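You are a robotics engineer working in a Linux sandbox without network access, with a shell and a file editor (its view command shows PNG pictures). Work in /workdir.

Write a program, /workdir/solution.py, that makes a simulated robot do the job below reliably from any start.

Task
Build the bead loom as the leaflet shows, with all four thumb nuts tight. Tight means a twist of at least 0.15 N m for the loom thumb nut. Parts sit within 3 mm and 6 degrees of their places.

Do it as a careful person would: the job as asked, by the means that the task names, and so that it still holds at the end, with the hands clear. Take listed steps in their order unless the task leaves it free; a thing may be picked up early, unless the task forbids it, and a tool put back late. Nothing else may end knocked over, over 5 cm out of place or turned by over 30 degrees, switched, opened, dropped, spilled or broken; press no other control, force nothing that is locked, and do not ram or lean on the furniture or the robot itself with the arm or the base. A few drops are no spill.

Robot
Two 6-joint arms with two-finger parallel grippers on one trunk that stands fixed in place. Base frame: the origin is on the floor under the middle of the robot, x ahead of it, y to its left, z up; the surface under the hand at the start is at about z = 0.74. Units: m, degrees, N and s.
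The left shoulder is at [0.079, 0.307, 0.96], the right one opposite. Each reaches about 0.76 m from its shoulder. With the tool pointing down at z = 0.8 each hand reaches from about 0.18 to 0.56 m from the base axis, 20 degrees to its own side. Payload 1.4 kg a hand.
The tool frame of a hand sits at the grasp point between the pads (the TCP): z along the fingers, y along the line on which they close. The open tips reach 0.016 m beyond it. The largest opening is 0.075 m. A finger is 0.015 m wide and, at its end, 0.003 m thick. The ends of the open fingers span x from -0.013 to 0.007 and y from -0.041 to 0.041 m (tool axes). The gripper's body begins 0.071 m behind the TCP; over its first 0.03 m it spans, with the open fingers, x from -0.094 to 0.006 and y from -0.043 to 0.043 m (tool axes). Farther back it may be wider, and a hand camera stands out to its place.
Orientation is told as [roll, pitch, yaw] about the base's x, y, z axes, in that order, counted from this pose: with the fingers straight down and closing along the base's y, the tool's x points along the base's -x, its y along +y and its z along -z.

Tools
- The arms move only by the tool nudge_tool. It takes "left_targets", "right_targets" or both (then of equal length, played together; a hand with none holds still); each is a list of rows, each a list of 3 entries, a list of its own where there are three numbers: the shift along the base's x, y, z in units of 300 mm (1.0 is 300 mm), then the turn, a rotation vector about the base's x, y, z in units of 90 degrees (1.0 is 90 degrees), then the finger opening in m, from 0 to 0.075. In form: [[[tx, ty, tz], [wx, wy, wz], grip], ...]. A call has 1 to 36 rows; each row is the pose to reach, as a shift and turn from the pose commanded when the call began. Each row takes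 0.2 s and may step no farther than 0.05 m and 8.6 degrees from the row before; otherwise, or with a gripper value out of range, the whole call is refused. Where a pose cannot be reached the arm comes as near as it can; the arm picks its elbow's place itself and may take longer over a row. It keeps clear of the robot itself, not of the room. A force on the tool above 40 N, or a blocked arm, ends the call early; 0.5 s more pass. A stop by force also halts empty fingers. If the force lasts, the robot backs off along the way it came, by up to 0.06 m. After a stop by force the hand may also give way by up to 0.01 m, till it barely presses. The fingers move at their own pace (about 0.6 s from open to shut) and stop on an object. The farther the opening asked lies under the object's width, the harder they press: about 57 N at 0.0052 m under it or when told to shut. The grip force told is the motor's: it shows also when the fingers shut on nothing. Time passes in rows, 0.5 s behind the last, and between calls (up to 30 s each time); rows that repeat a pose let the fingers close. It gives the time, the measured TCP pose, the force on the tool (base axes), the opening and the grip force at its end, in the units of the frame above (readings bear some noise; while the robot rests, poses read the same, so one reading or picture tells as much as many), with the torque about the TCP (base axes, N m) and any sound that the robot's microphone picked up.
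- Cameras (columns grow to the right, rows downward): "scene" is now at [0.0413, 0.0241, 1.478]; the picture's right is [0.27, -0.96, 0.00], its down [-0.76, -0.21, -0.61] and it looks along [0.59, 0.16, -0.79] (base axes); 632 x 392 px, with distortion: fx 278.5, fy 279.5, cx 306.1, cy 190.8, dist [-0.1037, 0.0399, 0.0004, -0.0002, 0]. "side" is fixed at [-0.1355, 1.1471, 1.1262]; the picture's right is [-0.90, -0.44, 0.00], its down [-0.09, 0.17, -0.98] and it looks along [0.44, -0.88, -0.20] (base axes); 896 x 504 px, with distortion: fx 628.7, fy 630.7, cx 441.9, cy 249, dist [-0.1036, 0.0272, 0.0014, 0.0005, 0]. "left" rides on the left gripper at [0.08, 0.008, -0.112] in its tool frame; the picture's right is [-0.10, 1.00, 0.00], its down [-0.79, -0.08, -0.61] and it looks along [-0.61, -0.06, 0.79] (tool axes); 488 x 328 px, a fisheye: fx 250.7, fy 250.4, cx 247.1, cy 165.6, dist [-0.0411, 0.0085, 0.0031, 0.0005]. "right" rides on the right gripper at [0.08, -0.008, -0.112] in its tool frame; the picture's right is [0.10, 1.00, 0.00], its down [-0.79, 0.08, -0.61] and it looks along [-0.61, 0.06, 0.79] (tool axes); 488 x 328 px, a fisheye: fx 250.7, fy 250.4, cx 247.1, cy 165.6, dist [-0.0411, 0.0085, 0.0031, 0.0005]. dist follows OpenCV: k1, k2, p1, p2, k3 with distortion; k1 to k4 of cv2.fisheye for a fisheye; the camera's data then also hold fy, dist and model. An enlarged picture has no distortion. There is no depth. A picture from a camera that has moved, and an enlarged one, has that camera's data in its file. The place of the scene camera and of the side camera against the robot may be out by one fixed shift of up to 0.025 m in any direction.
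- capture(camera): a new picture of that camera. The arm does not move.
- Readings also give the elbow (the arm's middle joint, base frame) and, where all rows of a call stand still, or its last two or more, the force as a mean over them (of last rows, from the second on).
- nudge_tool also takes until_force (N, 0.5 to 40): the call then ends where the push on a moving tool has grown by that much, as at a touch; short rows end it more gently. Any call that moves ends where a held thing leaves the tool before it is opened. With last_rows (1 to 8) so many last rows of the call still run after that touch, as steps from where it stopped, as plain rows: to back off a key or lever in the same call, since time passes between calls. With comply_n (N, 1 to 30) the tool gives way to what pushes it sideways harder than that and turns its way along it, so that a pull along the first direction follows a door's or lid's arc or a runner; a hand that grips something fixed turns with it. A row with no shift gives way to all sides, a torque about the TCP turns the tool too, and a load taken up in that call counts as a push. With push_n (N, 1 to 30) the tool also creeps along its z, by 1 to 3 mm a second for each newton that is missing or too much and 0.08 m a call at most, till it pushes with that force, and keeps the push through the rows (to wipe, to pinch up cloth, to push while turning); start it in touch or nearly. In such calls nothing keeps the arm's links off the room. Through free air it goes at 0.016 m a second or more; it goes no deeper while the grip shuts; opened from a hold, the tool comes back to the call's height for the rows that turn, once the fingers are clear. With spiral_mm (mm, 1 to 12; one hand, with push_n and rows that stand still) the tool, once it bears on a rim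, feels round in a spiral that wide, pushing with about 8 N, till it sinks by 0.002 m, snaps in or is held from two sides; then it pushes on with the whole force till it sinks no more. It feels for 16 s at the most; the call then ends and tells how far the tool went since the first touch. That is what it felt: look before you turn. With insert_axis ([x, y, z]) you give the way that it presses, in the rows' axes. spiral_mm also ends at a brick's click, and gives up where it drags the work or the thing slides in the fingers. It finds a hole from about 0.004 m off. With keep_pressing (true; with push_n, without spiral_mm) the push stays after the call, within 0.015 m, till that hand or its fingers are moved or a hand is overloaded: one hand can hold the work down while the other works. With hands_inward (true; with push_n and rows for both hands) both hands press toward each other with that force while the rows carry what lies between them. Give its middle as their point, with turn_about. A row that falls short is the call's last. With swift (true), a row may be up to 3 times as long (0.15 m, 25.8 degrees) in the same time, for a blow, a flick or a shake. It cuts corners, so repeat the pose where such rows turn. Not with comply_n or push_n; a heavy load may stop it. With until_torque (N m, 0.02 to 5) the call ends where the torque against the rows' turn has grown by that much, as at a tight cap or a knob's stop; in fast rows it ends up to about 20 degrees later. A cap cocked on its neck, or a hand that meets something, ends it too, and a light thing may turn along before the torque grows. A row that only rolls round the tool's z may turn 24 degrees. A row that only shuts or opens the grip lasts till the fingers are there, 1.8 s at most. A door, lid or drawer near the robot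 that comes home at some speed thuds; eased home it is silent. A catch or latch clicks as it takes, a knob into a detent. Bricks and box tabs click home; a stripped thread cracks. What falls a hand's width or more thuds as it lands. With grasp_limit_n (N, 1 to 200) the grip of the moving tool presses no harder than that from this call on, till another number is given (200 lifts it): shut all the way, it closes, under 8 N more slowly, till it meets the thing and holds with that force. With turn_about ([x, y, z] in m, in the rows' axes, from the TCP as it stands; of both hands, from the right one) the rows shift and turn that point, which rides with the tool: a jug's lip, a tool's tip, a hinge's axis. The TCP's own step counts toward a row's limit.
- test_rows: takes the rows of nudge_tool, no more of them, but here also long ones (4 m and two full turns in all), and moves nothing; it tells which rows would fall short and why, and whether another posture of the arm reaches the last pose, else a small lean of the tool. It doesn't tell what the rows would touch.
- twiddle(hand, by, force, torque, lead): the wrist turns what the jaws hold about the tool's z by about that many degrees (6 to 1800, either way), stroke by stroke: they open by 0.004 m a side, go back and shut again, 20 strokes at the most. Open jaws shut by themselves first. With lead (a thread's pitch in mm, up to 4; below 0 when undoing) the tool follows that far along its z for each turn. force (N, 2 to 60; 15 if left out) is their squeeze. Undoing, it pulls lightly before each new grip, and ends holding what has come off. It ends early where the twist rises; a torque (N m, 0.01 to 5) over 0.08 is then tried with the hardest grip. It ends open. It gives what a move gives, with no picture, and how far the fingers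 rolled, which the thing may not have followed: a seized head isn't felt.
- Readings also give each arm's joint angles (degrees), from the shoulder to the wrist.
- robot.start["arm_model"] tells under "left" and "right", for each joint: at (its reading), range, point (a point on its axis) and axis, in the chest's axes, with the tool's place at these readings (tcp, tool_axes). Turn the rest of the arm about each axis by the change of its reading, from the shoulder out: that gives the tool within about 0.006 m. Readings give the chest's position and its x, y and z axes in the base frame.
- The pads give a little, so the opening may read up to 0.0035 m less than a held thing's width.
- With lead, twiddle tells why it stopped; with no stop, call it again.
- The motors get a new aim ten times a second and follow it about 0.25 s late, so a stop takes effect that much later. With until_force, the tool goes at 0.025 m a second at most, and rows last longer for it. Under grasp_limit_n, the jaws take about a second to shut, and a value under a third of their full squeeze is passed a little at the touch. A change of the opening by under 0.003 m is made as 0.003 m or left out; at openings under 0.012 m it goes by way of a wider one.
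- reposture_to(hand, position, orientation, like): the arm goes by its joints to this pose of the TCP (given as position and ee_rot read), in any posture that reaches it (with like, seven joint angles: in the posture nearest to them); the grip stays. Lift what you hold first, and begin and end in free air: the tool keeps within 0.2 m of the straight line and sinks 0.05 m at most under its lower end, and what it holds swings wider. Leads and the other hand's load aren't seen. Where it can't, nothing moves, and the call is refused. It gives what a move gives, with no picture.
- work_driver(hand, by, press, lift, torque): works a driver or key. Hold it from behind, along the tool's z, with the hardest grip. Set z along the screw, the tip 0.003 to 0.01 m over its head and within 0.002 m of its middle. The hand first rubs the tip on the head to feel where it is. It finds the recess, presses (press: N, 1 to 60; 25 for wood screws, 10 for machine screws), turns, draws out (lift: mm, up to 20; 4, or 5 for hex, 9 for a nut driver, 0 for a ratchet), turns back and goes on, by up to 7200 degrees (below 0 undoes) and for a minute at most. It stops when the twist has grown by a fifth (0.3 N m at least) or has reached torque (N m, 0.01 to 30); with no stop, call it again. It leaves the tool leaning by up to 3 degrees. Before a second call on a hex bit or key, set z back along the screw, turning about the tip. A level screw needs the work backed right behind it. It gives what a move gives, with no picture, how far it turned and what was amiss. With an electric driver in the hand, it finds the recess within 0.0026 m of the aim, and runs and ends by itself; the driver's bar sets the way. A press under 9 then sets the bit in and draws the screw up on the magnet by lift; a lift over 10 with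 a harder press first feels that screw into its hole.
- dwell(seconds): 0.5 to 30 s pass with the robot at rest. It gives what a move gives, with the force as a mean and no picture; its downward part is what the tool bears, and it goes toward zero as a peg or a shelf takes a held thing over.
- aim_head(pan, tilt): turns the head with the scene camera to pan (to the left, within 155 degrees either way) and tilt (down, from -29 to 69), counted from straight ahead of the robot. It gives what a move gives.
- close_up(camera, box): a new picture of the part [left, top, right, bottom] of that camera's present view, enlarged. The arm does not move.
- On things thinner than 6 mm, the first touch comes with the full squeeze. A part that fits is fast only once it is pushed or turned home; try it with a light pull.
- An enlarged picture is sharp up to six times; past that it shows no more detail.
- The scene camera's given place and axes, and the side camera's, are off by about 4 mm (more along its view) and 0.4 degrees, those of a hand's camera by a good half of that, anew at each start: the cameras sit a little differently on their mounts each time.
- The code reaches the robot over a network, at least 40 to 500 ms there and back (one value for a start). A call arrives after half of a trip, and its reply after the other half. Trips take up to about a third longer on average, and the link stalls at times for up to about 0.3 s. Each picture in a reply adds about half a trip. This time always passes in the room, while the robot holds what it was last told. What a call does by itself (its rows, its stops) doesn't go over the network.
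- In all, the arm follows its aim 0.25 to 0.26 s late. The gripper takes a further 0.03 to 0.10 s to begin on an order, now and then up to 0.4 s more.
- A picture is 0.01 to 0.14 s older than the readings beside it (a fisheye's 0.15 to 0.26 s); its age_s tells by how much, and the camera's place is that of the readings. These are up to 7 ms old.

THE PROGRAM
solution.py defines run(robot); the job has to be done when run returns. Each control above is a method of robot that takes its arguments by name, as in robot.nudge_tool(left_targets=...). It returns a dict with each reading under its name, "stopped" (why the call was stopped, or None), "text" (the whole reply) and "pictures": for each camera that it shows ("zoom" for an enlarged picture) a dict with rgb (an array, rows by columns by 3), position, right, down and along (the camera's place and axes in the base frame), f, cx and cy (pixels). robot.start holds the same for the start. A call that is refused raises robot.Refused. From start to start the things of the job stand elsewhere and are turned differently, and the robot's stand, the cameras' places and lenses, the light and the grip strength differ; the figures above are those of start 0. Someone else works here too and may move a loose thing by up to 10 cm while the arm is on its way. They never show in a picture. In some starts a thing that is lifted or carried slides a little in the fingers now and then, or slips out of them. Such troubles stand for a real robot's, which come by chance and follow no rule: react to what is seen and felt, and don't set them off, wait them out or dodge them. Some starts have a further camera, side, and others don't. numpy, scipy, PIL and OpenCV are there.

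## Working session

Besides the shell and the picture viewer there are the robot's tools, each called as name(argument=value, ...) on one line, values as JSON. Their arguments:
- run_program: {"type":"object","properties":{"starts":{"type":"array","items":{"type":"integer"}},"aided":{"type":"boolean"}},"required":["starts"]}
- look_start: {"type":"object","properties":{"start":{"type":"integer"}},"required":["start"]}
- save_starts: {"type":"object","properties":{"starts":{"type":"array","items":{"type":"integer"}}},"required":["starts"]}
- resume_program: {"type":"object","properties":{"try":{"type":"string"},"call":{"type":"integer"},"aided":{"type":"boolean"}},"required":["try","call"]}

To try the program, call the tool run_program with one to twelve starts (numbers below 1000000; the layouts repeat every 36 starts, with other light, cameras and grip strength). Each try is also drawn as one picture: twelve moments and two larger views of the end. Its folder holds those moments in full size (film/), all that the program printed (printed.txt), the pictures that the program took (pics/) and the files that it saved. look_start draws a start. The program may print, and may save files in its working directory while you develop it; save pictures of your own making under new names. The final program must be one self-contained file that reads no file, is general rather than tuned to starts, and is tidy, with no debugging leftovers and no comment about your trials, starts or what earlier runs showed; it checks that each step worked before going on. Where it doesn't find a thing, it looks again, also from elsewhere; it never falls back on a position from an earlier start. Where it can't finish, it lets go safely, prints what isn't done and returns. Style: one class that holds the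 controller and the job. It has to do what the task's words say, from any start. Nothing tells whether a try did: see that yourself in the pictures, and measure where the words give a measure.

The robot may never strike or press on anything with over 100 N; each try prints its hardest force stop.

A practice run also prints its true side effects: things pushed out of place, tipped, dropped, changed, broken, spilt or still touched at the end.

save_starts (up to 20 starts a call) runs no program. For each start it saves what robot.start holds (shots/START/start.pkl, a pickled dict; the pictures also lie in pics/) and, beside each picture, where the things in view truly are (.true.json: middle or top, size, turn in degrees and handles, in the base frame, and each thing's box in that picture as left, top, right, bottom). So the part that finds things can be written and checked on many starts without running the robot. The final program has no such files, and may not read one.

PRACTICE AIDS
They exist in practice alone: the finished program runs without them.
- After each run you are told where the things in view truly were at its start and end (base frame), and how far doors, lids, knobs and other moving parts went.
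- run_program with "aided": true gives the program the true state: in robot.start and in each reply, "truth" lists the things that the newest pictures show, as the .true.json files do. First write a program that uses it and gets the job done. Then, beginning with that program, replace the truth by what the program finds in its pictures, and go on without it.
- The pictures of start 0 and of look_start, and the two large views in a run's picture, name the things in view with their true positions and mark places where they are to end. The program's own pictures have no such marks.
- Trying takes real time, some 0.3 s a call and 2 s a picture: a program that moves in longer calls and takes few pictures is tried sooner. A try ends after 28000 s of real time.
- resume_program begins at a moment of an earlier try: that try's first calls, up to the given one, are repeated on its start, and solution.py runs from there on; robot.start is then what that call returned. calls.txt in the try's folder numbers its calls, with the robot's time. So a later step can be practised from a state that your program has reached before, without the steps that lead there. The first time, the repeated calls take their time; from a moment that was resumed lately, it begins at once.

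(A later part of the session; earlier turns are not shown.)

```bash
cd /workdir; cat src/a_geom.py src/b_parts.py
```

```text
"""Builds the bead loom in the leaflet's order.

The head camera finds the board, the base and the loose parts by fitting their outlines. The hand
cameras refine each grasp and each placing, and their sightings calibrate the arms. A part that lies
too far out or the wrong way up is first set down somewhere better.

Lengths are in metres, except in the outlines of parts and fingers (millimetres). Angles are degrees.
"""
from types import SimpleNamespace as Record

import cv2
import numpy as np
from numpy.linalg import inv, norm
from scipy.ndimage import gaussian_filter1d
from scipy.optimize import least_squares
from scipy.spatial import ConvexHull
from scipy.spatial.distance import cdist
from scipy.spatial.transform import Rotation

MM = 1e-3
DEG = np.pi / 180
X, Y, Z = np.eye(3)


# ---------------------------------------------------------------------------------------- poses

def unit(v):
    return v / (norm(v, axis=-1, keepdims=True) + 1e-12)


def pose(rotation=np.eye(3), position=(0, 0, 0)):
    """One 4x4 pose, or a stack of them."""
    rotation, position = np.asarray(rotation), np.asarray(position)
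    T = np.zeros(np.broadcast_shapes(rotation.shape[:-2], position.shape[:-1]) + (4, 4))
    T[..., :3, :3], T[..., :3, 3], T[..., 3, 3] = rotation, position, 1
    return T


def turn(axis, degrees):
    """The pose (or stack of poses) of a turn about an axis through the origin."""
    K = np.cross(np.eye(3), axis)
    a = np.asarray(degrees)[..., None, None] * DEG
    return pose(np.eye(3) + np.sin(a) * K + (1 - np.cos(a)) * K @ K)


def at_mm(x, y, z):
    return pose(position=np.array([x, y, z]) * MM)


def shifted(T, shift):
    return pose(T[..., :3, :3], T[..., :3, 3] + shift)


def moved(T, step):
    """T shifted by step[:3] and turned on the spot by the rotation vector step[3:]."""
    return pose(Rotation.from_rotvec(step[3:]).as_matrix() @ T[:3, :3], T[:3, 3] + step[:3])


def step_to(T, goal):
    """The step that moves T to goal."""
    return np.r_[goal[:3, 3] - T[:3, 3], Rotation.from_matrix(goal[:3, :3] @ T[:3, :3].T).as_rotvec()]


def apply(T, points):
    return np.asarray(points) @ np.swapaxes(T[..., :3, :3], -1, -2) + T[..., None, :3, 3]


def point(T, p):
    return T[..., :3, :3] @ p + T[..., :3, 3]


def angle(a, b):
    return np.arccos(np.clip((a * b).sum(-1), -1, 1)) / DEG


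def aligning(a, b):
    """The least rotation that takes the direction a to b."""
    axis = np.cross(a, b)
    if norm(axis) < 1e-6:
        axis = np.cross(a, Y if abs(a[1]) < .9 else X)
    return turn(unit(axis), angle(a, b))


def spread(shift_mm, turn_degrees):
    """Standard deviations of a pose along and about the world's axes."""
    return np.r_[np.ones(3) * shift_mm * MM, np.ones(3) * turn_degrees * DEG]


# --------------------------------------------------------------------------------------- shapes
# A shape has edge samples and convex solids. A sample is a row: point, step along the edge, the
# normals of the two faces that meet there, and whether it only shows as an outline (a round wall).

def shape(edges=(), solids=()):
    return Record(edges=np.vstack([np.zeros((0, 13)), *edges]), solids=list(solids))


def join(*shapes):
    return shape([s.edges for s in shapes], [body for s in shapes for body in s.solids])


def placed(s, T):
    e, back = s.edges, inv(T)
    turned = (e[:, 3:12].reshape(-1, 3, 3) @ T[:3, :3].T).reshape(-1, 9)
    return shape([np.c_[apply(T, e[:, :3]), turned, e[:, 12]]],
                 [Record(points=apply(T, b.points), planes=b.planes @ back) for b in s.solids])


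def solid(points):
    points = np.array(points, float) * MM
    return Record(points=points, planes=np.unique(ConvexHull(points).equations.round(7), axis=0))


def box(xs, ys, zs):
    return solid([(x, y, z) for x in xs for y in ys for z in zs])


def edge(a, b, normal1, normal2, step, outline_only=False):
    a, b = np.array(a, float), np.array(b, float)
    n = max(1, int(norm(b - a) / step + .37))
    points = a + np.outer((np.arange(n) + .5) / n, b - a)
    return np.c_[points * MM, np.tile(np.r_[(b - a) / n * MM, normal1, normal2, outline_only], (n, 1))]


def prism(outline, half_width, step):
    """The edges of an outline in x and z (anticlockwise), drawn out along y."""
    corners = np.array(outline, float)
    ahead = np.roll(corners, -1, 0)
    way = unit(ahead - corners)
    normals = np.c_[way[:, 1], np.zeros(len(way)), -way[:, 0]]
    edges = []
    for i, ((x, z), (x2, z2)) in enumerate(zip(corners, ahead)):
        edges.append(edge((x, -half_width, z), (x, half_width, z), normals[i], normals[i - 1], step))
        for side in (-1, 1):
            y = side * half_width
            edges.append(edge((x, y, z), (x2, y, z2), normals[i], side * Y, step))
    return shape(edges)


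def brick(half_length, half_width, bottom, top, step):
    outline = [(-half_length, bottom), (half_length, bottom), (half_length, top), (-half_length, top)]
    body = box((-half_length, half_length), (-half_width, half_width), (bottom, top))
    return join(prism(outline, half_width, step), shape(solids=[body]))


def lathe(profile, step, at=(0, 0, 0), rims=None, walls=True):
    """A profile of (radius, z) turned about z; rims picks the corners that show as circles."""
    profile = np.array(profile, float)
    way = unit(np.diff(profile, axis=0))
    normals = np.c_[way[:, 1], -way[:, 0]]
    edges, solids = [], []

    def around(a, rz):
        return np.stack([rz[0] * np.cos(a), rz[0] * np.sin(a), rz[1] + 0 * a], -1)

    for i in range(1, len(profile) - 1) if rims is None else rims:
        length = 2 * np.pi * profile[i, 0]
        n = max(12, int(length / step + .37))
        a = np.arange(n) * 2 * np.pi / n
        edges.append(np.c_[(around(a, profile[i]) + at) * MM, around(a + np.pi / 2, (length / n * MM, 0)),
                           around(a, normals[i - 1]), around(a, normals[i]), np.zeros(n)])
    for low, high, normal in zip(profile, profile[1:], normals):
        if walls and normal[0] > .5 and high[1] - low[1] > 2:
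            edges += [edge(around(a, low) + at, around(a, high) + at, around(a - 5 * DEG, normal),
                           around(a + 5 * DEG, normal), step, True) for a in np.arange(0, 360, 10) * DEG]
            a = np.arange(0, 360, 22.5) * DEG
            solids.append(solid(np.vstack([around(a, low), around(a, high)]) + at))
    return shape(edges, solids)


def pin(x, y, foot, top, radius):
    return lathe([(0, foot), (radius, foot), (radius, top - 1), (radius - 1, top), (0, top)], 1.5, (x, y, 0), (3,))


def hole(x, z, radius, facing=1):
    """The mouth of a hole along z, in a face that looks up (1) or down (-1)."""
    mouth = lathe([(radius + 9, 0), (radius + .6, 0), (radius, -.6), (radius, -9)], 1, walls=False)
    return placed(mouth, at_mm(x, 0, z) @ turn(X, 90 - 90 * facing))


# ---------------------------------------------------------------------------------------- parts
# Each part's x runs along its length and its z points up as it sits in the loom.

STUDS = [(x, y) for y in (72, -12) for x in (-94, 94)]
PEG, RING = (-40, -60), (36, -60)
BOARD_LENGTH, BOARD_WIDTH, BOARD_TOP, TABLE_TOP = .78, .30, .75, .74


def base_shape():
    ring = lathe([(31, 16), (26.4, 16), (26.4, 22.6), (23.4, 22.6), (23.4, 16), (0, 16)], 2, (*RING, 0), (2, 3), False)
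    return join(brick(150, 92, 4.3, 16, 3), ring, pin(*PEG, 16, 53, 3), *[pin(x, y, 16, 77.5, 2.4) for x, y in STUDS])


def rail_shape():
    half = [(140, 0), (140, 36), (117.6, 36), (117.6, 18), (106.4, 18), (106.4, 36),
            (58.6, 36), (58.6, 20), (45.4, 20), (45.4, 36)]
    spans = [(-140, 140, 18), (-106.4, 106.4, 20), (-45.4, 45.4, 36)]
    spans += [(side * a, side * b, 36) for side in (-1, 1) for a, b in ((117.6, 140), (58.6, 106.4))]
    return join(prism(half + [(-x, z) for x, z in half[::-1]], 9, 3),
                shape(solids=[box((a, b), (-9, 9), (0, top)) for a, b, top in spans]),
                *[join(hole(side * 94, 36, 2.9), pin(side * 130, 0, 36, 45, 2.4)) for side in (-1, 1)])


def roller_shape():
    half = [(13, 30.5), (12, 31.5), (5, 31.5), (5, 53.5), (12.6, 53.5), (14.6, 55.5), (14.6, 63.5),
            (12.6, 65.5), (0, 65.5)]
    return placed(lathe([(r, -z) for r, z in half[::-1]] + half, 2), turn(Y, 90))


def comb_shape():
    outline = [(-32, 0), (32, 0), (32, 8), (54, 8), (54, 34), (-54, 34), (-54, 8), (-32, 8)]
    spring = lathe([(0, -30), (3.7, -30), (3.7, 30), (0, 30)], 3)
    return join(prism(outline, 6, 2), placed(spring, at_mm(0, 0, 37.4) @ turn(Y, 90)),
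                shape(solids=[box((-54, 54), (-6, 6), (8, 34)), box((-32, 32), (-6, 6), (0, 34))]))


def block_shape():
    return join(brick(27, 9, 0, 12, 1.5), *[hole(x, z, 2.9, up) for x in (-18, 18) for z, up in ((12, 1), (0, -1))])


def nut_shape():
    body = lathe([(0, 0), (6.3, 0), (6.3, 4.5), (10.8, 4.5), (10.8, 13.1), (9.7, 14), (0, 14)], 1)
    return join(body, hole(0, 14, 2.6), hole(0, 0, 2.6, -1))


def dish_shape():
    return lathe([(0, 0), (22, 0), (22, 20), (19, 20), (19, 3), (0, 3)], 2)


def spool_shape():
    body = lathe([(0, 0), (15, 0), (15, 2.5), (11.5, 2.5), (11.5, 29.5), (15, 29.5), (15, 32), (0, 32)], 1.5)
    return join(body, hole(0, 32, 3.7), hole(0, 0, 3.7, -1))


def finger_points():
    """Points on the finger that lies toward the tool's +y, counted from its inner face."""
    points = []
    for z in (16.5, 13, 9, 4, -2, -9, -16, -23, -30, -38, -46, -55):
        back = np.interp(z, (-55, -30, 16.5), (-94, -39, -9))
        thickness = np.interp(z, (-55, -40, -12, 16.5), (25, 19, 7.2, 3))
        points += [(x, y, z) for x in np.linspace(back, 6, int((6 - back) / 9) + 2) for y in (0, thickness)]
    return np.array(points) * MM


def body_points():
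    """Points on the gripper's body, its camera and the wrist."""
    palm = [(x, y, -69) for x in np.linspace(-96, 8, 10) for y in np.linspace(-45, 45, 8)]
    wrist = [(x, y, z) for x in (-96, -44, 8) for y in (-45, 0, 45) for z in (-100, -135, -170, -210)]
    rod = [(x, y, -112) for x in (25, 40, 55) for y in (-12, 0, 12)]
    camera = [(80 + .79 * up - .61 * ahead, y, .61 * up + .79 * ahead - 112)
              for up in (-14, 0, 14) for ahead in (-22, -10, 2, 13) for y in (-22, -11, 0, 11, 22)]
    return np.array(palm + wrist + rod + camera) * MM


FINGER, BODY = finger_points(), body_points()
FINGERTIP = np.array([-1.5, 0, 16.5]) * MM


def hand_points(opening):
    """Points on the whole hand in the tool's frame, for one opening or a list of them."""
    finger = FINGER + np.asarray(opening)[..., None, None] / 2 * Y
    return np.concatenate([finger, finger * [1, -1, 1], np.broadcast_to(BODY, finger.shape[:-2] + BODY.shape)], -2)


def hand_solids(opening):
    """What the hand hides from a camera, with a margin."""
    outline = [(-11, 18.5, 5), (8.5, 18.5, 5), (8.5, -62, 30), (-66, -62, 30)]
    fingers = [solid([(x, side * (opening / 2 / MM + y), z) for x, z, outer in outline for y in (-1.2, outer)])
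               for side in (-1, 1)]
    return shape(solids=fingers + [box((-100, 12), (-60, 60), (-130, -62))])


def finger_edges(opening):
    """The edges of the fingers that the hand's own camera sees."""
    corners = np.array([(-38.8, 0, -30), (-8.9, 0, 16.1), (4.4, 0, 17), (6.1, 2.2, 16.2), (6.1, 7.2, -12),
                        (6.2, 18.85, -40)]) + Y * (opening / 2 / MM + .4)
    return shape([edge(a * flip, b * flip, X, -Z, .6) for flip in ([1, 1, 1], [1, -1, 1])
                  for a, b in zip(corners, corners[1:])])


def grip(axis, width, xs, z, depth, cost=0., room=7):
    """Ways to close the fingers along axis on the points (x, 0, z), their tips up to depth beyond them."""
    return [(axis, width * MM, np.array([x, 0, z]) * MM, depth * MM, cost + abs(x) / 60, room * MM) for x in xs]


def grasps_of(outline, grips):
    """All tool poses in the part's frame for these grips that keep the hand clear of the part."""
    rows = []
    for axis, width, centre, depth, cost, room in grips:
        attitudes = turn(axis, np.arange(0, 360, 5)) @ aligning(Y, axis)
        for shallower, extra in ((0, 0), (2, .15), (4, .5), (5.5, 1.3)):
            tools = shifted(attitudes, centre) @ pose(position=Z * (depth - shallower * MM) - FINGERTIP)
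            points = apply(tools, np.vstack([hand_points(width + 1.5 * MM), hand_points(width + 2 * room)]))
            clear = np.ones(len(tools), bool)
            for body in outline.solids:
                near = ((points > body.points.min(0)) & (points < body.points.max(0))).all(-1)
                within = (points[near] @ body.planes[:, :3].T + body.planes[:, 3] < 0).all(-1)
                clear[np.nonzero(near)[0][within]] = False
            rows += [(T, width, room, cost + extra) for T in tools[clear]]
    tools, widths, rooms, costs = (np.array(column) for column in zip(*rows))
    return Record(tools=tools, widths=widths, rooms=rooms, costs=costs)


def kind(outline, middle, colours, probes, rests, grips, places, entry, round_about=None, two_sided=False):
    """All that is known of one kind of part.

    middle: the height of its middle. probes: places along x and the colour that shows there.
    rests: the ways that it can lie, each one move from the one before, as the direction of the part
    that points up and the lean from which it rights itself. places: where such parts sit on the base;
    entry: how far above that it begins to engage. same: the turns that leave it looking the same.
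    """
    middle = Z * middle * MM
    same = turn(Z, np.arange(0, 360, 15 if round_about is Z else 180))
    if round_about is X:
        same = (same[:, None] @ turn(X, np.arange(0, 360, 15))).reshape(-1, 4, 4)
    if two_sided:
        same = np.vstack([same, same @ pose(position=2 * middle) @ turn(X, 180)])
    return Record(shape=outline, middle=middle, colours=colours, probes=probes, rests=rests, places=places,
                  grasps=grasps_of(outline, grips), entry=entry * MM, round_about=round_about, same=same,
                  size=norm(outline.edges[:, :3] - middle, axis=1).max())


def across(x, z):
    return [at_mm(side * x, 30, z) @ turn(Z, 90) for side in (-1, 1)]


BOARD = join(brick(390, 150, -10, -2, 6), brick(387, 147, -2, 0, 6))
LEAFLET = placed(brick(212, 1.5, 0, 300, 6), turn(X, -30))
BASE = base_shape()

# In the order of the leaflet's steps.
KINDS = dict(
    rail=kind(rail_shape(), 18, ["brown"], [(x, "brown") for x in range(-130, 131, 20)], [(Z, 10), (Y, 20)],
              grip(Y, 18, (0, -15, 15, -30, 30), 24, 10) + grip(Y, 18, (-75, 75), 24, 12, 5)
              + grip(X, 47.8, (-82.5, 82.5), 28, 5, 6, room=3),
              [at_mm(0, y, 16) for y in (72, -12)], 61.5),
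    roller=kind(roller_shape(), 0, ["pink", "wood"], [(-60, "pink"), (0, "wood"), (60, "pink")], [(Z, 5)],
                grip(Y, 26, (0, -18, 18), 0, 10) + grip(Y, 29.2, (-59.5, 59.5), 0, 10, 1.5),
                across(112, 39), 19, round_about=X),
    comb=kind(comb_shape(), 20, ["wood"], [(x, "wood") for x in range(-48, 49, 12)], [(Z, 0), (X, 0), (Y, 20)],
              grip(Y, 12, (0, -18, 18), 24, 9) + grip(Y, 12, (-42, 42), 22, 9, 1) + grip(Z, 26, (-45, 45), 21, 4, 1),
              across(52, 28), 24),
    block=kind(block_shape(), 6, ["white"], [(x, "white") for x in (-24, -8, 0, 8, 24)], [(Z, 25), (Y, 10), (X, 0)],
               grip(Y, 18, (0, -8, 8, -17, 17), 6, 4) + grip(X, 54, [0], 6, 4, .4) + grip(X, 54, [0], 9, 2, 1.5)
               + grip(Z, 12, (0, -17, 17), 6, 6),
               [at_mm(x, y, 52) for y in (72, -12) for x in (-112, 112)], 25.5, two_sided=True),
    nut=kind(nut_shape(), 8, ["brass"], [(0, "brass")], [(Z, 18), (X, 12), (-Z, 20)],
             grip(Y, 21, [0], 9.5, 6) + grip(Y, 21, [0], 7, 3, .6),
             [at_mm(x, y, 64) for x, y in STUDS], 13.5, round_about=Z),
    dish=kind(dish_shape(), 10, ["teal"], [(0, "teal")], [(Z, 25), (X, 5), (-Z, 25)], grip(Y, 44, [0], 12, 4),
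              [at_mm(*RING, 16)], 7, round_about=Z),
    spool=kind(spool_shape(), 16, ["white", "purple"], [(0, "purple")], [(Z, 20), (X, 20)], grip(Y, 30, [0], 16, 12),
               [at_mm(*PEG, 16)], 37, round_about=Z, two_sided=True))


def closest_same(k, goal, T):
    """Of the poses that look like goal, the one whose attitude is closest to that of T."""
    options = goal @ k.same
    goal = options[(options[:, :3, :3] * T[:3, :3]).sum((1, 2)).argmax()]
    if k.round_about is not None:
        goal = goal @ turn(k.round_about, step_to(goal, T)[3:] @ goal[:3, :3] @ k.round_about / DEG)
    return goal


def rest_of(k, T):
    """The number of the rest that the pose is nearest to."""
    return int(np.argmax([((T @ k.same)[:, 2, :3] @ up).max() for up, _ in k.rests]))
```

```bash
cd /workdir; cat src/e_plan.py
```

```text
# ----------------------------------------------------------------------------------------- arms
# Joint angles: shoulder yaw, shoulder pitch, elbow, wrist pitch, wrist swing, roll. An arm is a
# record with its side, its calibration (error), and a local correction from the last look (drift).

DOWN = np.diag([-1., 1, -1, 1])
UPPER_ARM, FOREARM, WRIST, TOOL = .264, np.array([.245, 0, .06]), .0741, np.array([.044, 0, .1662])
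JOINT_LIMITS = np.array([[-100, 100], [-80, 110], [33, 165], [-84, 84], [-84, 84], [-113, 113]])
JOINT_FRICTION = np.array([.16, .33, .3, .25, .22, .22])


def shoulder(side):
    return np.array([.06, .3 * side, .96])


def forward(side, q):
    yaw, pitch, elbow, wrist, swing, roll = np.moveaxis(q, -1, 0)
    T = pose(position=shoulder(side)) @ turn(Z, yaw) @ at_mm(20, 0, 0) @ turn(Y, pitch) @ pose(position=Z * UPPER_ARM)
    T = T @ turn(Y, elbow - 90) @ pose(position=FOREARM) @ turn(Y, wrist - 90) @ pose(position=-Z * WRIST)
    return T @ turn(X, swing) @ turn(Z, roll) @ DOWN @ pose(position=TOOL)


def inverse(side, T):
    """The joint angles for tool poses; the elbow comes out straight where a pose is too far."""
    w = point(T, -TOOL) - shoulder(side)
    yaw = np.arctan2(w[..., 1], w[..., 0])
    M = turn(Z, -yaw / DEG) @ T @ DOWN
    lean = np.arctan2(M[..., 0, 2], M[..., 2, 2])
    out, up = np.hypot(w[..., 0], w[..., 1]) - .02 + WRIST * np.sin(lean), w[..., 2] + WRIST * np.cos(lean)
    lower = norm(FOREARM)
    bend = np.arccos(np.clip((out ** 2 + up ** 2 - UPPER_ARM ** 2 - lower ** 2) / (2 * UPPER_ARM * lower), -1, 1))
    pitch = np.arctan2(out, up) - np.arctan2(lower * np.sin(bend), UPPER_ARM + lower * np.cos(bend))
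    elbow = bend + np.arctan2(FOREARM[2], FOREARM[0])
    swing, roll = -np.arcsin(np.clip(M[..., 1, 2], -1, 1)), np.arctan2(M[..., 1, 0], M[..., 1, 1])
    return np.stack([yaw, pitch, elbow, lean + np.pi - pitch - elbow, swing, roll], -1) / DEG


def calibrated(side, q, error):
    return shifted(forward(side, q + error[:6]), error[6:9] * MM)


def tool_at(arm, q):
    """Where the tool truly is at these readings."""
    return arm.drift @ calibrated(arm.side, q, arm.error)


def joints_for(arm, T):
    """The readings at which the tool truly is at T."""
    q = inverse(arm.side, shifted(inv(arm.drift) @ T, -arm.error[6:9] * MM))
    return q - arm.error[:6]


def strain(q):
    """A cost that grows toward the joints' limits and is infinite beyond them."""
    margin = np.minimum(q - JOINT_LIMITS[:, 0], JOINT_LIMITS[:, 1] - q)
    return np.where(margin.min(-1) < 0, np.inf, (np.clip(1 - margin / 18, 0, 1) ** 2).sum(-1))


def calibrate(arm):
    """Fits the joints' offsets and the arm's place to all its sightings."""
    q, seen, roots = (np.array(column) for column in zip(*arm.sightings))
    usual = np.array([1.2, 1.2, 1.2, 4, 4, 4, 15, 15, 10])

    def misfit(error):
        T = calibrated(arm.side, q, error)
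        turns = Rotation.from_matrix(seen[:, :3, :3] @ np.swapaxes(T[:, :3, :3], 1, 2)).as_rotvec()
        steps = np.c_[seen[:, :3, 3] - T[:, :3, 3], turns]
        return np.r_[error / usual, (roots @ steps[..., None]).ravel()]

    arm.error = least_squares(misfit, arm.error, loss="soft_l1", x_scale=usual).x


def sighting(q, T, information):
    """A look's verdict on the tool's pose, weighted by what it showed and by what the model leaves out."""
    values, vectors = np.linalg.eigh(information * np.outer(spread(1, .3), spread(1, .3)))
    values = np.maximum(values, 0)
    return q, T, np.sqrt(values / (1 + values))[:, None] * vectors.T / spread(1, .3)


# ------------------------------------------------------------------------------------- planning

CELL = .002
GRID = np.stack(np.meshgrid(np.arange(.1, 1, CELL), np.arange(-.8, .8, CELL), [BOARD_TOP], indexing="ij"), -1)[:, :, 0]
MARGINS = ((1, np.inf), (2, 1.5), (3, .5), (5, .2))  # cells to keep around obstacles, and the cost of not doing so
DETOUR = 3.
STUD_OPENING, NUT_OPENING = .03, .032


def cells_of(points):
    index = np.rint((points[..., :2] - GRID[0, 0, :2]) / CELL).astype(int)
    return np.clip(index[..., 0], 0, GRID.shape[0] - 1), np.clip(index[..., 1], 0, GRID.shape[1] - 1)


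def paint(heights, solids):
    """Raises the height map to the tops of the solids."""
    for body in solids:
        rows, columns = cells_of(np.array([body.points.min(0), body.points.max(0)]))
        window = np.s_[rows[0]:rows[1] + 1, columns[0]:columns[1] + 1]
        slope = np.where(np.abs(body.planes[:, 2]) < 1e-6, 1e-6, body.planes[:, 2])
        z = -(GRID[window][..., :2] @ body.planes[:, :2].T + body.planes[:, 3]) / slope
        top, bottom = z[..., slope > 0].min(-1), z[..., slope < 0].max(-1)
        heights[window] = np.maximum(heights[window], np.where(top >= bottom, top, 0))


def obstacles(scene, without=None):
    """The height of all that stands on the table, plain and with each of the margins around it."""
    heights = np.where(scene.cloth, TABLE_TOP + .04, TABLE_TOP).astype(np.float32)
    heights[inside_board(scene.board, GRID) > -MM] = BOARD_TOP
    heights[GRID[..., 1] < scene.board[1, 3] - BOARD_LENGTH / 2 - .17] = 2
    paint(heights, solids_of(scene, without)[len(BOARD.solids):])
    if scene.leaflet is not None:
        paint(heights, placed(shape(solids=[solid([(x, y, z) for x in (-212, 212) for y, z in
                                                   ((0, 0), (150, 260), (250, 0))])]), scene.leaflet).solids)
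    return Record(heights=heights, widened=[widened(heights, cells) for cells, _ in MARGINS])


def crowding(around, points):
    """The cost of each set of points for being near obstacles."""
    cells, z = cells_of(points), points[..., 2] - .8 * MM
    cost = np.zeros(points.shape[:-2])
    for heights, (_, penalty) in zip(around.widened, MARGINS):
        cost += np.where((z < heights[cells]).any(-1), penalty, 0)
    return cost


def way_out(tools, rise):
    """From grasps: up between the neighbours, then back along the fingers."""
    closing = tools[..., :3, 1]
    raised = shifted(tools, rise * unit(Z - closing * closing[..., 2:]))
    return [tools, raised, shifted(raised, -.035 * tools[..., :3, 2])]


def pose_costs(arm, way):
    """The cost of tool poses for their slant and for the strain on the arm along their way."""
    slant, askew = angle(way[0][:, :3, 2], -Z), np.abs(90 - angle(way[0][:, :3, 1], Z))
    cost = np.where((slant < 66) & (askew < 42), .6 * (slant / 45) ** 2 + .3 * (askew / 30) ** 2, np.inf)
    i = np.flatnonzero(np.isfinite(cost))
    cost[i] += np.max([strain(joints_for(arm, tools[i])) for tools in way], axis=0, initial=0)
    for T in arm.mishaps:
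        apart = ((way[0][i, :3] - T[:3]) ** 2 / [.4, .4, .4, .03 ** 2]).sum((1, 2))
        cost[i] += 1.5 * np.exp(-apart)
    return cost


def way_crowding(around, way, openings):
    return np.max([crowding(around, apply(tools, hand_points(openings))) for tools in way], axis=0)


def best_grasps(arm, k, T, around, way_from, rooms, among=None):
    """For each of the kind's grasps, the best of the part's same-looking poses to use it on.

    rooms lists how far the fingers stand open, as shares of the grasp's usual room, with a cost for each.
    """
    g = k.grasps
    among = np.arange(len(g.tools)) if among is None else among
    poses = T @ k.same
    way = way_from((poses[:, None] @ g.tools[among]).reshape(-1, 4, 4))
    reach = pose_costs(arm, way).reshape(len(poses), len(among))
    best = Record(costs=np.full(len(g.tools), np.inf), poses=np.zeros_like(g.tools), openings=g.widths.copy())
    for turns in np.argsort(reach, axis=0):
        for share, extra in rooms:
            least = reach[turns, np.arange(len(among))] + extra
            j = np.flatnonzero(least < best.costs[among])
            if len(j):
                i, openings = among[j], np.minimum(g.widths[among[j]] + 2 * share * g.rooms[among[j]], .075)
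                costs = least[j] + way_crowding(around, [tools[turns[j] * len(among) + j] for tools in way[:2]], openings)
                better = costs < best.costs[i]
                i = i[better]
                best.costs[i], best.poses[i], best.openings[i] = costs[better], poses[turns[j][better]], openings[better]
    return best


def rise_for(scene, k, T):
    """How far a part has to go straight up to come free."""
    points = apply(inv(scene.base) @ T, k.shape.edges[::5, :3])
    on_loom = (np.abs(points[:, :2].mean(0)) < [.15, .092]).all()
    return max(.02, .083 - points[:, 2].min()) if on_loom else .02


def pick_options(arm, scene, k, T, around, among=None):
    rise = rise_for(scene, k, T)
    return best_grasps(arm, k, T, around, lambda tools: way_out(tools, rise), ((1, 0), (.55, .5)), among)


def rough_picks(arm, scene, k, T, around, picks):
    """Adds grasps that meet a small part askew, so that it has to turn into line as the fingers close."""
    middle, across_part = point(T, k.middle), np.flatnonzero(k.grasps.widths < .03)
    for yaw in (0, -15, 15, -30, 30) if k.round_about is not Z else (0,):
        for roll in (0, -15, 15, -30, 30):
            nudge = turn(Z, yaw) @ turn(T[:3, 0] if k.round_about is not Z else unit(np.cross(T[:3, 2] + MM, Z)), roll)
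            turned = shifted(nudge @ shifted(T, -middle), middle)
            other = best_grasps(arm, k, turned, around, lambda tools: way_out(tools, .02), ((1.2, 0), (.85, .5)),
                                across_part if abs(yaw) > 20 or roll else None)
            costs = other.costs + 1 + (yaw / 20) ** 2 + (roll / 18) ** 2
            better = costs < picks.costs
            picks.costs[better], picks.poses[better] = costs[better], other.poses[better]
            picks.openings[better] = other.openings[better]


def place_options(arm, scene, k, place, around):
    lift = scene.base[:3, 2] * (k.entry + .006)
    return best_grasps(arm, k, scene.base @ k.places[place], around, lambda tools: [tools, shifted(tools, lift)], ((.6, 0),))


def set_down_attitudes(k, rest, i):
    """Poses in which grasp i can leave the part in that rest at height zero, each with a cost."""
    up, tolerance = rest
    G, seen = k.grasps.tools[i], set()
    for u in k.same[:, :3, :3] @ up:
        key = tuple(np.round(u @ G[:3, :3], 2))
        if abs(key[1]) < .1 and key[2] < -.1 and key not in seen:
            seen.add(key)
            for lean in {0, tolerance * np.sign(key[0]) / 2, tolerance * np.sign(key[0])}:
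                T = aligning(u, Z) @ turn(G[:3, 1], lean)
                T = shifted(T, -point(T, k.middle) * [1, 1, 0] - Z * apply(T, k.shape.edges[:, :3])[:, 2].min())
                if apply(T @ G, hand_points(k.grasps.widths[i]))[:, 2].min() > 1.2 * MM:
                    yield T, abs(lean) / 20 + .6 * (angle((T @ G)[:3, 2], -Z) / 45) ** 2


def free_room(scene, around, keep_clear):
    """How far each cell is from anything but bare board, or anything but bare table beside the board."""
    local = np.abs(apply(inv(scene.board), GRID.reshape(-1, 3))).reshape(GRID.shape)
    beside = scene.table & (local[..., 0] < BOARD_LENGTH / 2 + .11) & (local[..., 1] < BOARD_WIDTH / 2 + .02)
    levels = (np.abs(around.heights - BOARD_TOP) < 1e-4, beside & (around.heights < TABLE_TOP + 1e-4))
    return sum(cv2.distanceTransform((level & ~keep_clear).astype(np.uint8), cv2.DIST_L2, 3) for level in levels) * CELL


def set_downs(arm, k, picks, rest, around, room, most):
    """The best few moves that leave the part in that rest on a free spot, unlike each other."""
    g = k.grasps
    ways = sorted(((picks.costs[i] + g.costs[i] + cost, i, T) for i in np.flatnonzero(np.isfinite(picks.costs))
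                   for T, cost in set_down_attitudes(k, rest, i)), key=lambda way: way[0])[:6]
    spots = np.dstack([GRID[..., :2], around.heights])[::10, ::10][room[::10, ::10] > .016]
    out = norm((spots - shoulder(arm.side))[:, :2], axis=1)
    spots, out = spots[(out > .25) & (out < .56)], out[(out > .25) & (out < .56)]
    yaws, options = turn(Z, np.arange(0, 360, 15)), []
    for cost, i, T in ways:
        goals = shifted((yaws @ T)[:, None], spots).reshape(-1, 4, 4)
        outline = k.shape.edges[::max(1, len(k.shape.edges) // 40), :3]
        free = room[cells_of(apply(goals, outline))].min(1)
        costs = cost + np.tile(((out - .39) / .15) ** 2, len(yaws)) + np.clip(1 - free / .035, 0, 1) * 1.5
        costs, goals = costs[free > .007], goals[free > .007]
        way = way_out(goals @ g.tools[i], .02)
        costs += pose_costs(arm, way) - .6 * (angle((T @ g.tools[i])[:3, 2], -Z) / 45) ** 2
        j = np.argsort(costs)[:300]
        costs = costs[j] + way_crowding(around, [way[0][j]], g.widths[i] + 2 * g.rooms[i])
        options += [(c, i, goal) for c, goal in zip(costs, goals[j]) if np.isfinite(c)]
    moves = []
    for cost, i, goal in sorted(options, key=lambda option: option[0]):
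        if all(norm(step_to(goal @ g.tools[i], other.goal @ g.tools[other.grasp]) / spread(90, 40)) > 1 for other in moves):
            moves.append(Record(arm=arm, grasp=i, start=picks.poses[i], opening=picks.openings[i], goal=goal,
                                place=None, cost=cost))
        if len(moves) == most:
            break
    return moves


def plan_move(arms, scene, part, places, keep_clear, detours=3):
    """The next move that takes the part toward one of the places: there, or to a spot on the way."""
    k, around = KINDS[part.kind], obstacles(scene, part)
    seats = {(arm.name, place): place_options(arm, scene, k, place, around) for arm in arms for place in places}
    room = free_room(scene, around, keep_clear)

    def search(T, left, may_stay):
        moves = [Record(cost=np.inf)]
        picks = {arm.name: pick_options(arm, scene, k, T, around) for arm in arms}
        for arm in arms:
            pick = picks[arm.name]
            for place in places:
                seat = seats[arm.name, place]
                costs = pick.costs + seat.costs + k.grasps.costs
                i = costs.argmin()
                moves.append(Record(arm=arm, grasp=i, start=pick.poses[i], opening=pick.openings[i],
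                                    goal=seat.poses[i], place=place, cost=costs[i]))
        now = rest_of(k, T)
        if left == detours > 0 and k.size < .03 and min(pick.costs.min() for pick in picks.values()) > 3:
            for arm in arms:
                rough_picks(arm, scene, k, T, around, picks[arm.name])
        for rest in range(now + may_stay):
            if left and min(move.cost for move in moves) > (DETOUR + 1.5) * (rest + 1) + 1:
                ways = [move for arm in arms for move in set_downs(arm, k, picks[arm.name], k.rests[rest], around, room, 3)]
                for move in sorted(ways, key=lambda way: way.cost)[:4 if rest == 0 else 2]:
                    move.cost += DETOUR + search(move.goal, left - 1, rest == 0 and rest < now).cost
                    moves.append(move)
        return min(moves, key=lambda move: move.cost)

    return search(part.T, detours, True)


def footprint(s, poses, margin):
    """The cells within margin of the ground that a shape covers on a straight way through these poses."""
    cells = np.stack(cells_of(apply(np.array(poses), s.edges[:, :3]).reshape(-1, 3))[::-1], -1)
    mask = cv2.fillConvexPoly(np.zeros(GRID.shape[:2], np.uint8), cv2.convexHull(cells.astype(np.int32)), 1)
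    return widened(mask, round(margin / CELL)) > 0


def loom_zone(base):
    """Where nothing should be set down: close to the loom or behind it."""
    return footprint(BASE, [base, shifted(base, .3 * X)], .025)


def farthest_reach(base):
    """How far the nearer arm has to reach for the hardest place, counted as for a nut."""
    places = apply(base, np.c_[STUDS + [PEG, RING], np.zeros(6)] * MM)
    out = np.min([norm((places - shoulder(side))[:, :2], axis=1) for side in (-1, 1)], axis=0)
    return max(out[:4].max(), out[4:].max() - .035)


def plan_base(scene):
    """Where the base has to go for all its places to be in reach, its way there, and the parts in that way."""
    rim = scene.board[0, 3] - BOARD_WIDTH / 2
    heading = turn(Z, 90 * np.sign(scene.base[1, 0]))
    loose = [(part, cells_of(apply(part.T, KINDS[part.kind].shape.edges[::3, :3])))
             for part in scene.parts if part.place is None]
    options = []
    for x in np.arange(.435, .49, .01):
        for y in np.arange(-.06, .061, .01):
            goal = shifted(heading, [x, y, BOARD_TOP])
            if farthest_reach(goal) < .523:
                sweep = footprint(BASE, [scene.base, goal], .01) & ~footprint(BASE, [scene.base], .004)
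                sweep |= footprint(BASE, [goal], .014)
                in_way = [part for part, cells in loose if sweep[cells].any()]
                overhang = max(rim - apply(goal, np.c_[STUDS, np.zeros(4)] * MM)[:, 0].min(), rim + .04 - x, 0)
                cost = (max(farthest_reach(goal) - .49, 0) / .02) ** 2 + (overhang / .01) ** 2
                cost += sum(1 + 25 * KINDS[part.kind].size for part in in_way) + 3 * norm(step_to(scene.base, goal)[:3])
                options.append(Record(goal=goal, sweep=sweep, in_way=in_way, cost=cost))
    return min(options, key=lambda option: option.cost)


def plan_aside(arms, scene, part, shift):
    """The move that takes a part out of the base's way, to a spot from which it can go on later."""
    k, around = KINDS[part.kind], obstacles(scene, part)
    keep_clear = widened(shift.sweep.astype(np.uint8), 5).astype(bool) | loom_zone(shift.goal)
    room, now = free_room(scene, around, keep_clear), rest_of(k, part.T)
    moves = [Record(cost=np.inf)]
    for arm in arms:
        picks = pick_options(arm, scene, k, part.T, around)
        if picks.costs.min() > 3 and k.size < .03:
            rough_picks(arm, scene, k, part.T, around, picks)
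        for rest in range(now + 1):
            for move in set_downs(arm, k, picks, k.rests[rest], around, room, 2):
                there = Record(**{**vars(part), "T": move.goal})
                later = Record(**{**vars(scene), "base": shift.goal, "parts": [p for p in scene.parts if p is not part]})
                onward = plan_move(arms, later, there, range(len(k.places)), keep_clear, 0).cost
                move.cost += min(onward, DETOUR + 4) + DETOUR * rest
                moves.append(move)
    return min(moves, key=lambda move: move.cost)


def over_stud(base, stud, height, depth, yaws, tilt):
    """Tool poses that close on a stud's axis at that height, with the tips depth beyond it (mm)."""
    centre = point(base, np.r_[stud, height] * MM)
    return shifted(turn(Z, yaws) @ turn(Y, -tilt) @ DOWN, centre) @ pose(position=Z * depth * MM - FINGERTIP)


def plan_handles(arms, scene, goal):
    """For each arm, the grasp on one of the two nearer studs by which it carries the base."""
    def where(stud):
        return point(scene.base, np.r_[stud, 0] * MM)

    pair = min((STUDS[:2], STUDS[2:]), key=lambda studs: where(np.mean(studs, axis=0))[0])
    around, grasps = obstacles(scene), []
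    square = np.arctan(-scene.base[0, 0] / scene.base[1, 0]) / DEG
    for arm in arms:
        stud = max(pair, key=lambda stud: arm.side * where(stud)[1])
        yaws = square - arm.side * np.arange(-10, 41, 10)
        tools = np.vstack([over_stud(scene.base, stud, height, depth, yaws, tilt)
                           for height, depth in ((50, 10), (68, 6), (74, 4)) for tilt in range(0, 61, 5)])
        way, later = way_out(tools, .03), way_out(goal @ inv(scene.base) @ tools, .03)
        costs = pose_costs(arm, way + later) + way_crowding(around, way[:1], STUD_OPENING) + 20 * tools[:, 2, 3]
        grasps.append(tools[costs.argmin()] if np.isfinite(costs.min()) else None)
    return grasps


def lifted_base(T, hands, base):
    """A pose of the base, raised and tipped up behind so that its feet clear the board's rim though it sags."""
    between = point(T @ inv(base), hands)
    tipped = turn(Y, -40 * (T[0, 3] - between[0])) @ shifted(T, -between)
    return shifted(tipped, between + .013 * Z)


def plan_strokes(arms, scene, nut):
    """The arm and the longest clockwise run of tool poses in which its fingers can turn the nut."""
    around, yaws = obstacles(scene, nut), np.arange(180, -181, -5)
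    options = []
    for arm in arms:
        for tilt in range(0, 41, 5):
            tools = over_stud(scene.base, STUDS[nut.place], 74.5 + tilt / 20, 6, yaws, tilt)
            costs = pose_costs(arm, way_out(tools, .015)[:2]) + way_crowding(around, [tools], NUT_OPENING)
            free = np.r_[False, np.isfinite(costs) & (joints_for(arm, tools)[:, 2] > 38), False]
            for first, last in np.flatnonzero(np.diff(free)).reshape(-1, 2):
                spare = max(0, last - first - 37) // 2
                run = np.s_[first + spare:last - spare]
                options.append((40 / len(tools[run]) * 4 + costs[run].mean(), arm, tools[run]))
    return min(options, key=lambda option: option[0], default=(0, None, ()))[1:]


def spaced(side, stops, shift=.042, degrees=7.2):
    """Rows of joint angles that lead through the stops in steps no longer than these."""
    rows = []
    for a, b in zip(stops, stops[1:]):
        T = forward(side, np.linspace(a, b, 13))
        turns = Rotation.from_matrix(T[1:, :3, :3] @ np.swapaxes(T[:-1, :3, :3], 1, 2)).magnitude() / DEG
        longest = max(norm(np.diff(T[:, :3, 3], axis=0), axis=1).max() / shift, turns.max() / degrees)
        rows += list(np.linspace(a, b, int(12 * longest) + 2)[1:])
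    return np.array(rows)


def straight(start, goal, shift):
    """Poses on the straight way to goal, at most that shift apart."""
    step = step_to(start, goal)
    n = int(max(norm(step[:3]) / shift, norm(step[3:]) / DEG / 6)) + 1
    return np.array([moved(start, step * (i + 1) / n) for i in range(n)])


def raised(arm, T, points, level, pull):
    """Joint angles that lift the points to that level, nearer to the shoulder by pull or as far as needed."""
    lift = level - apply(T, points)[:, 2].min()
    inward = unit((shoulder(arm.side) - T[:3, 3]) * [1, 1, 0])
    if lift <= 0:
        return joints_for(arm, T)
    q = joints_for(arm, shifted(T, Z * lift + np.outer(pull + np.arange(0, .2, .01), inward)))
    return np.clip(q[np.argmax(q[:, 2] > 38)], *JOINT_LIMITS.T)


def route(arm, around, q, goal, points):
    """Stops on a way to the goal on which the points, given in the tool's frame, stay well above everything."""
    options = []
    for pull in (0, .05, .1):
        for level in np.arange(.85, 1, .03):
            stops = [q, *[raised(arm, T, points, level, pull) for T in (tool_at(arm, q), goal)], joints_for(arm, goal)]
            way = apply(tool_at(arm, np.vstack([q, spaced(arm.side, stops, .01, 3)])), points)
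            gaps = (way[..., 2] - around.widened[-1][cells_of(way)]).min(1)
            wanted = np.min([gaps[end] - .002 + .4 * norm(way - way[end], axis=-1).min(1) for end in (0, -1)], axis=0)
            options.append(((np.minimum(wanted, .02) - gaps).max(), stops))
            if options[-1][0] <= 0:
                return stops
    return min(options, key=lambda option: option[0])[1]
```

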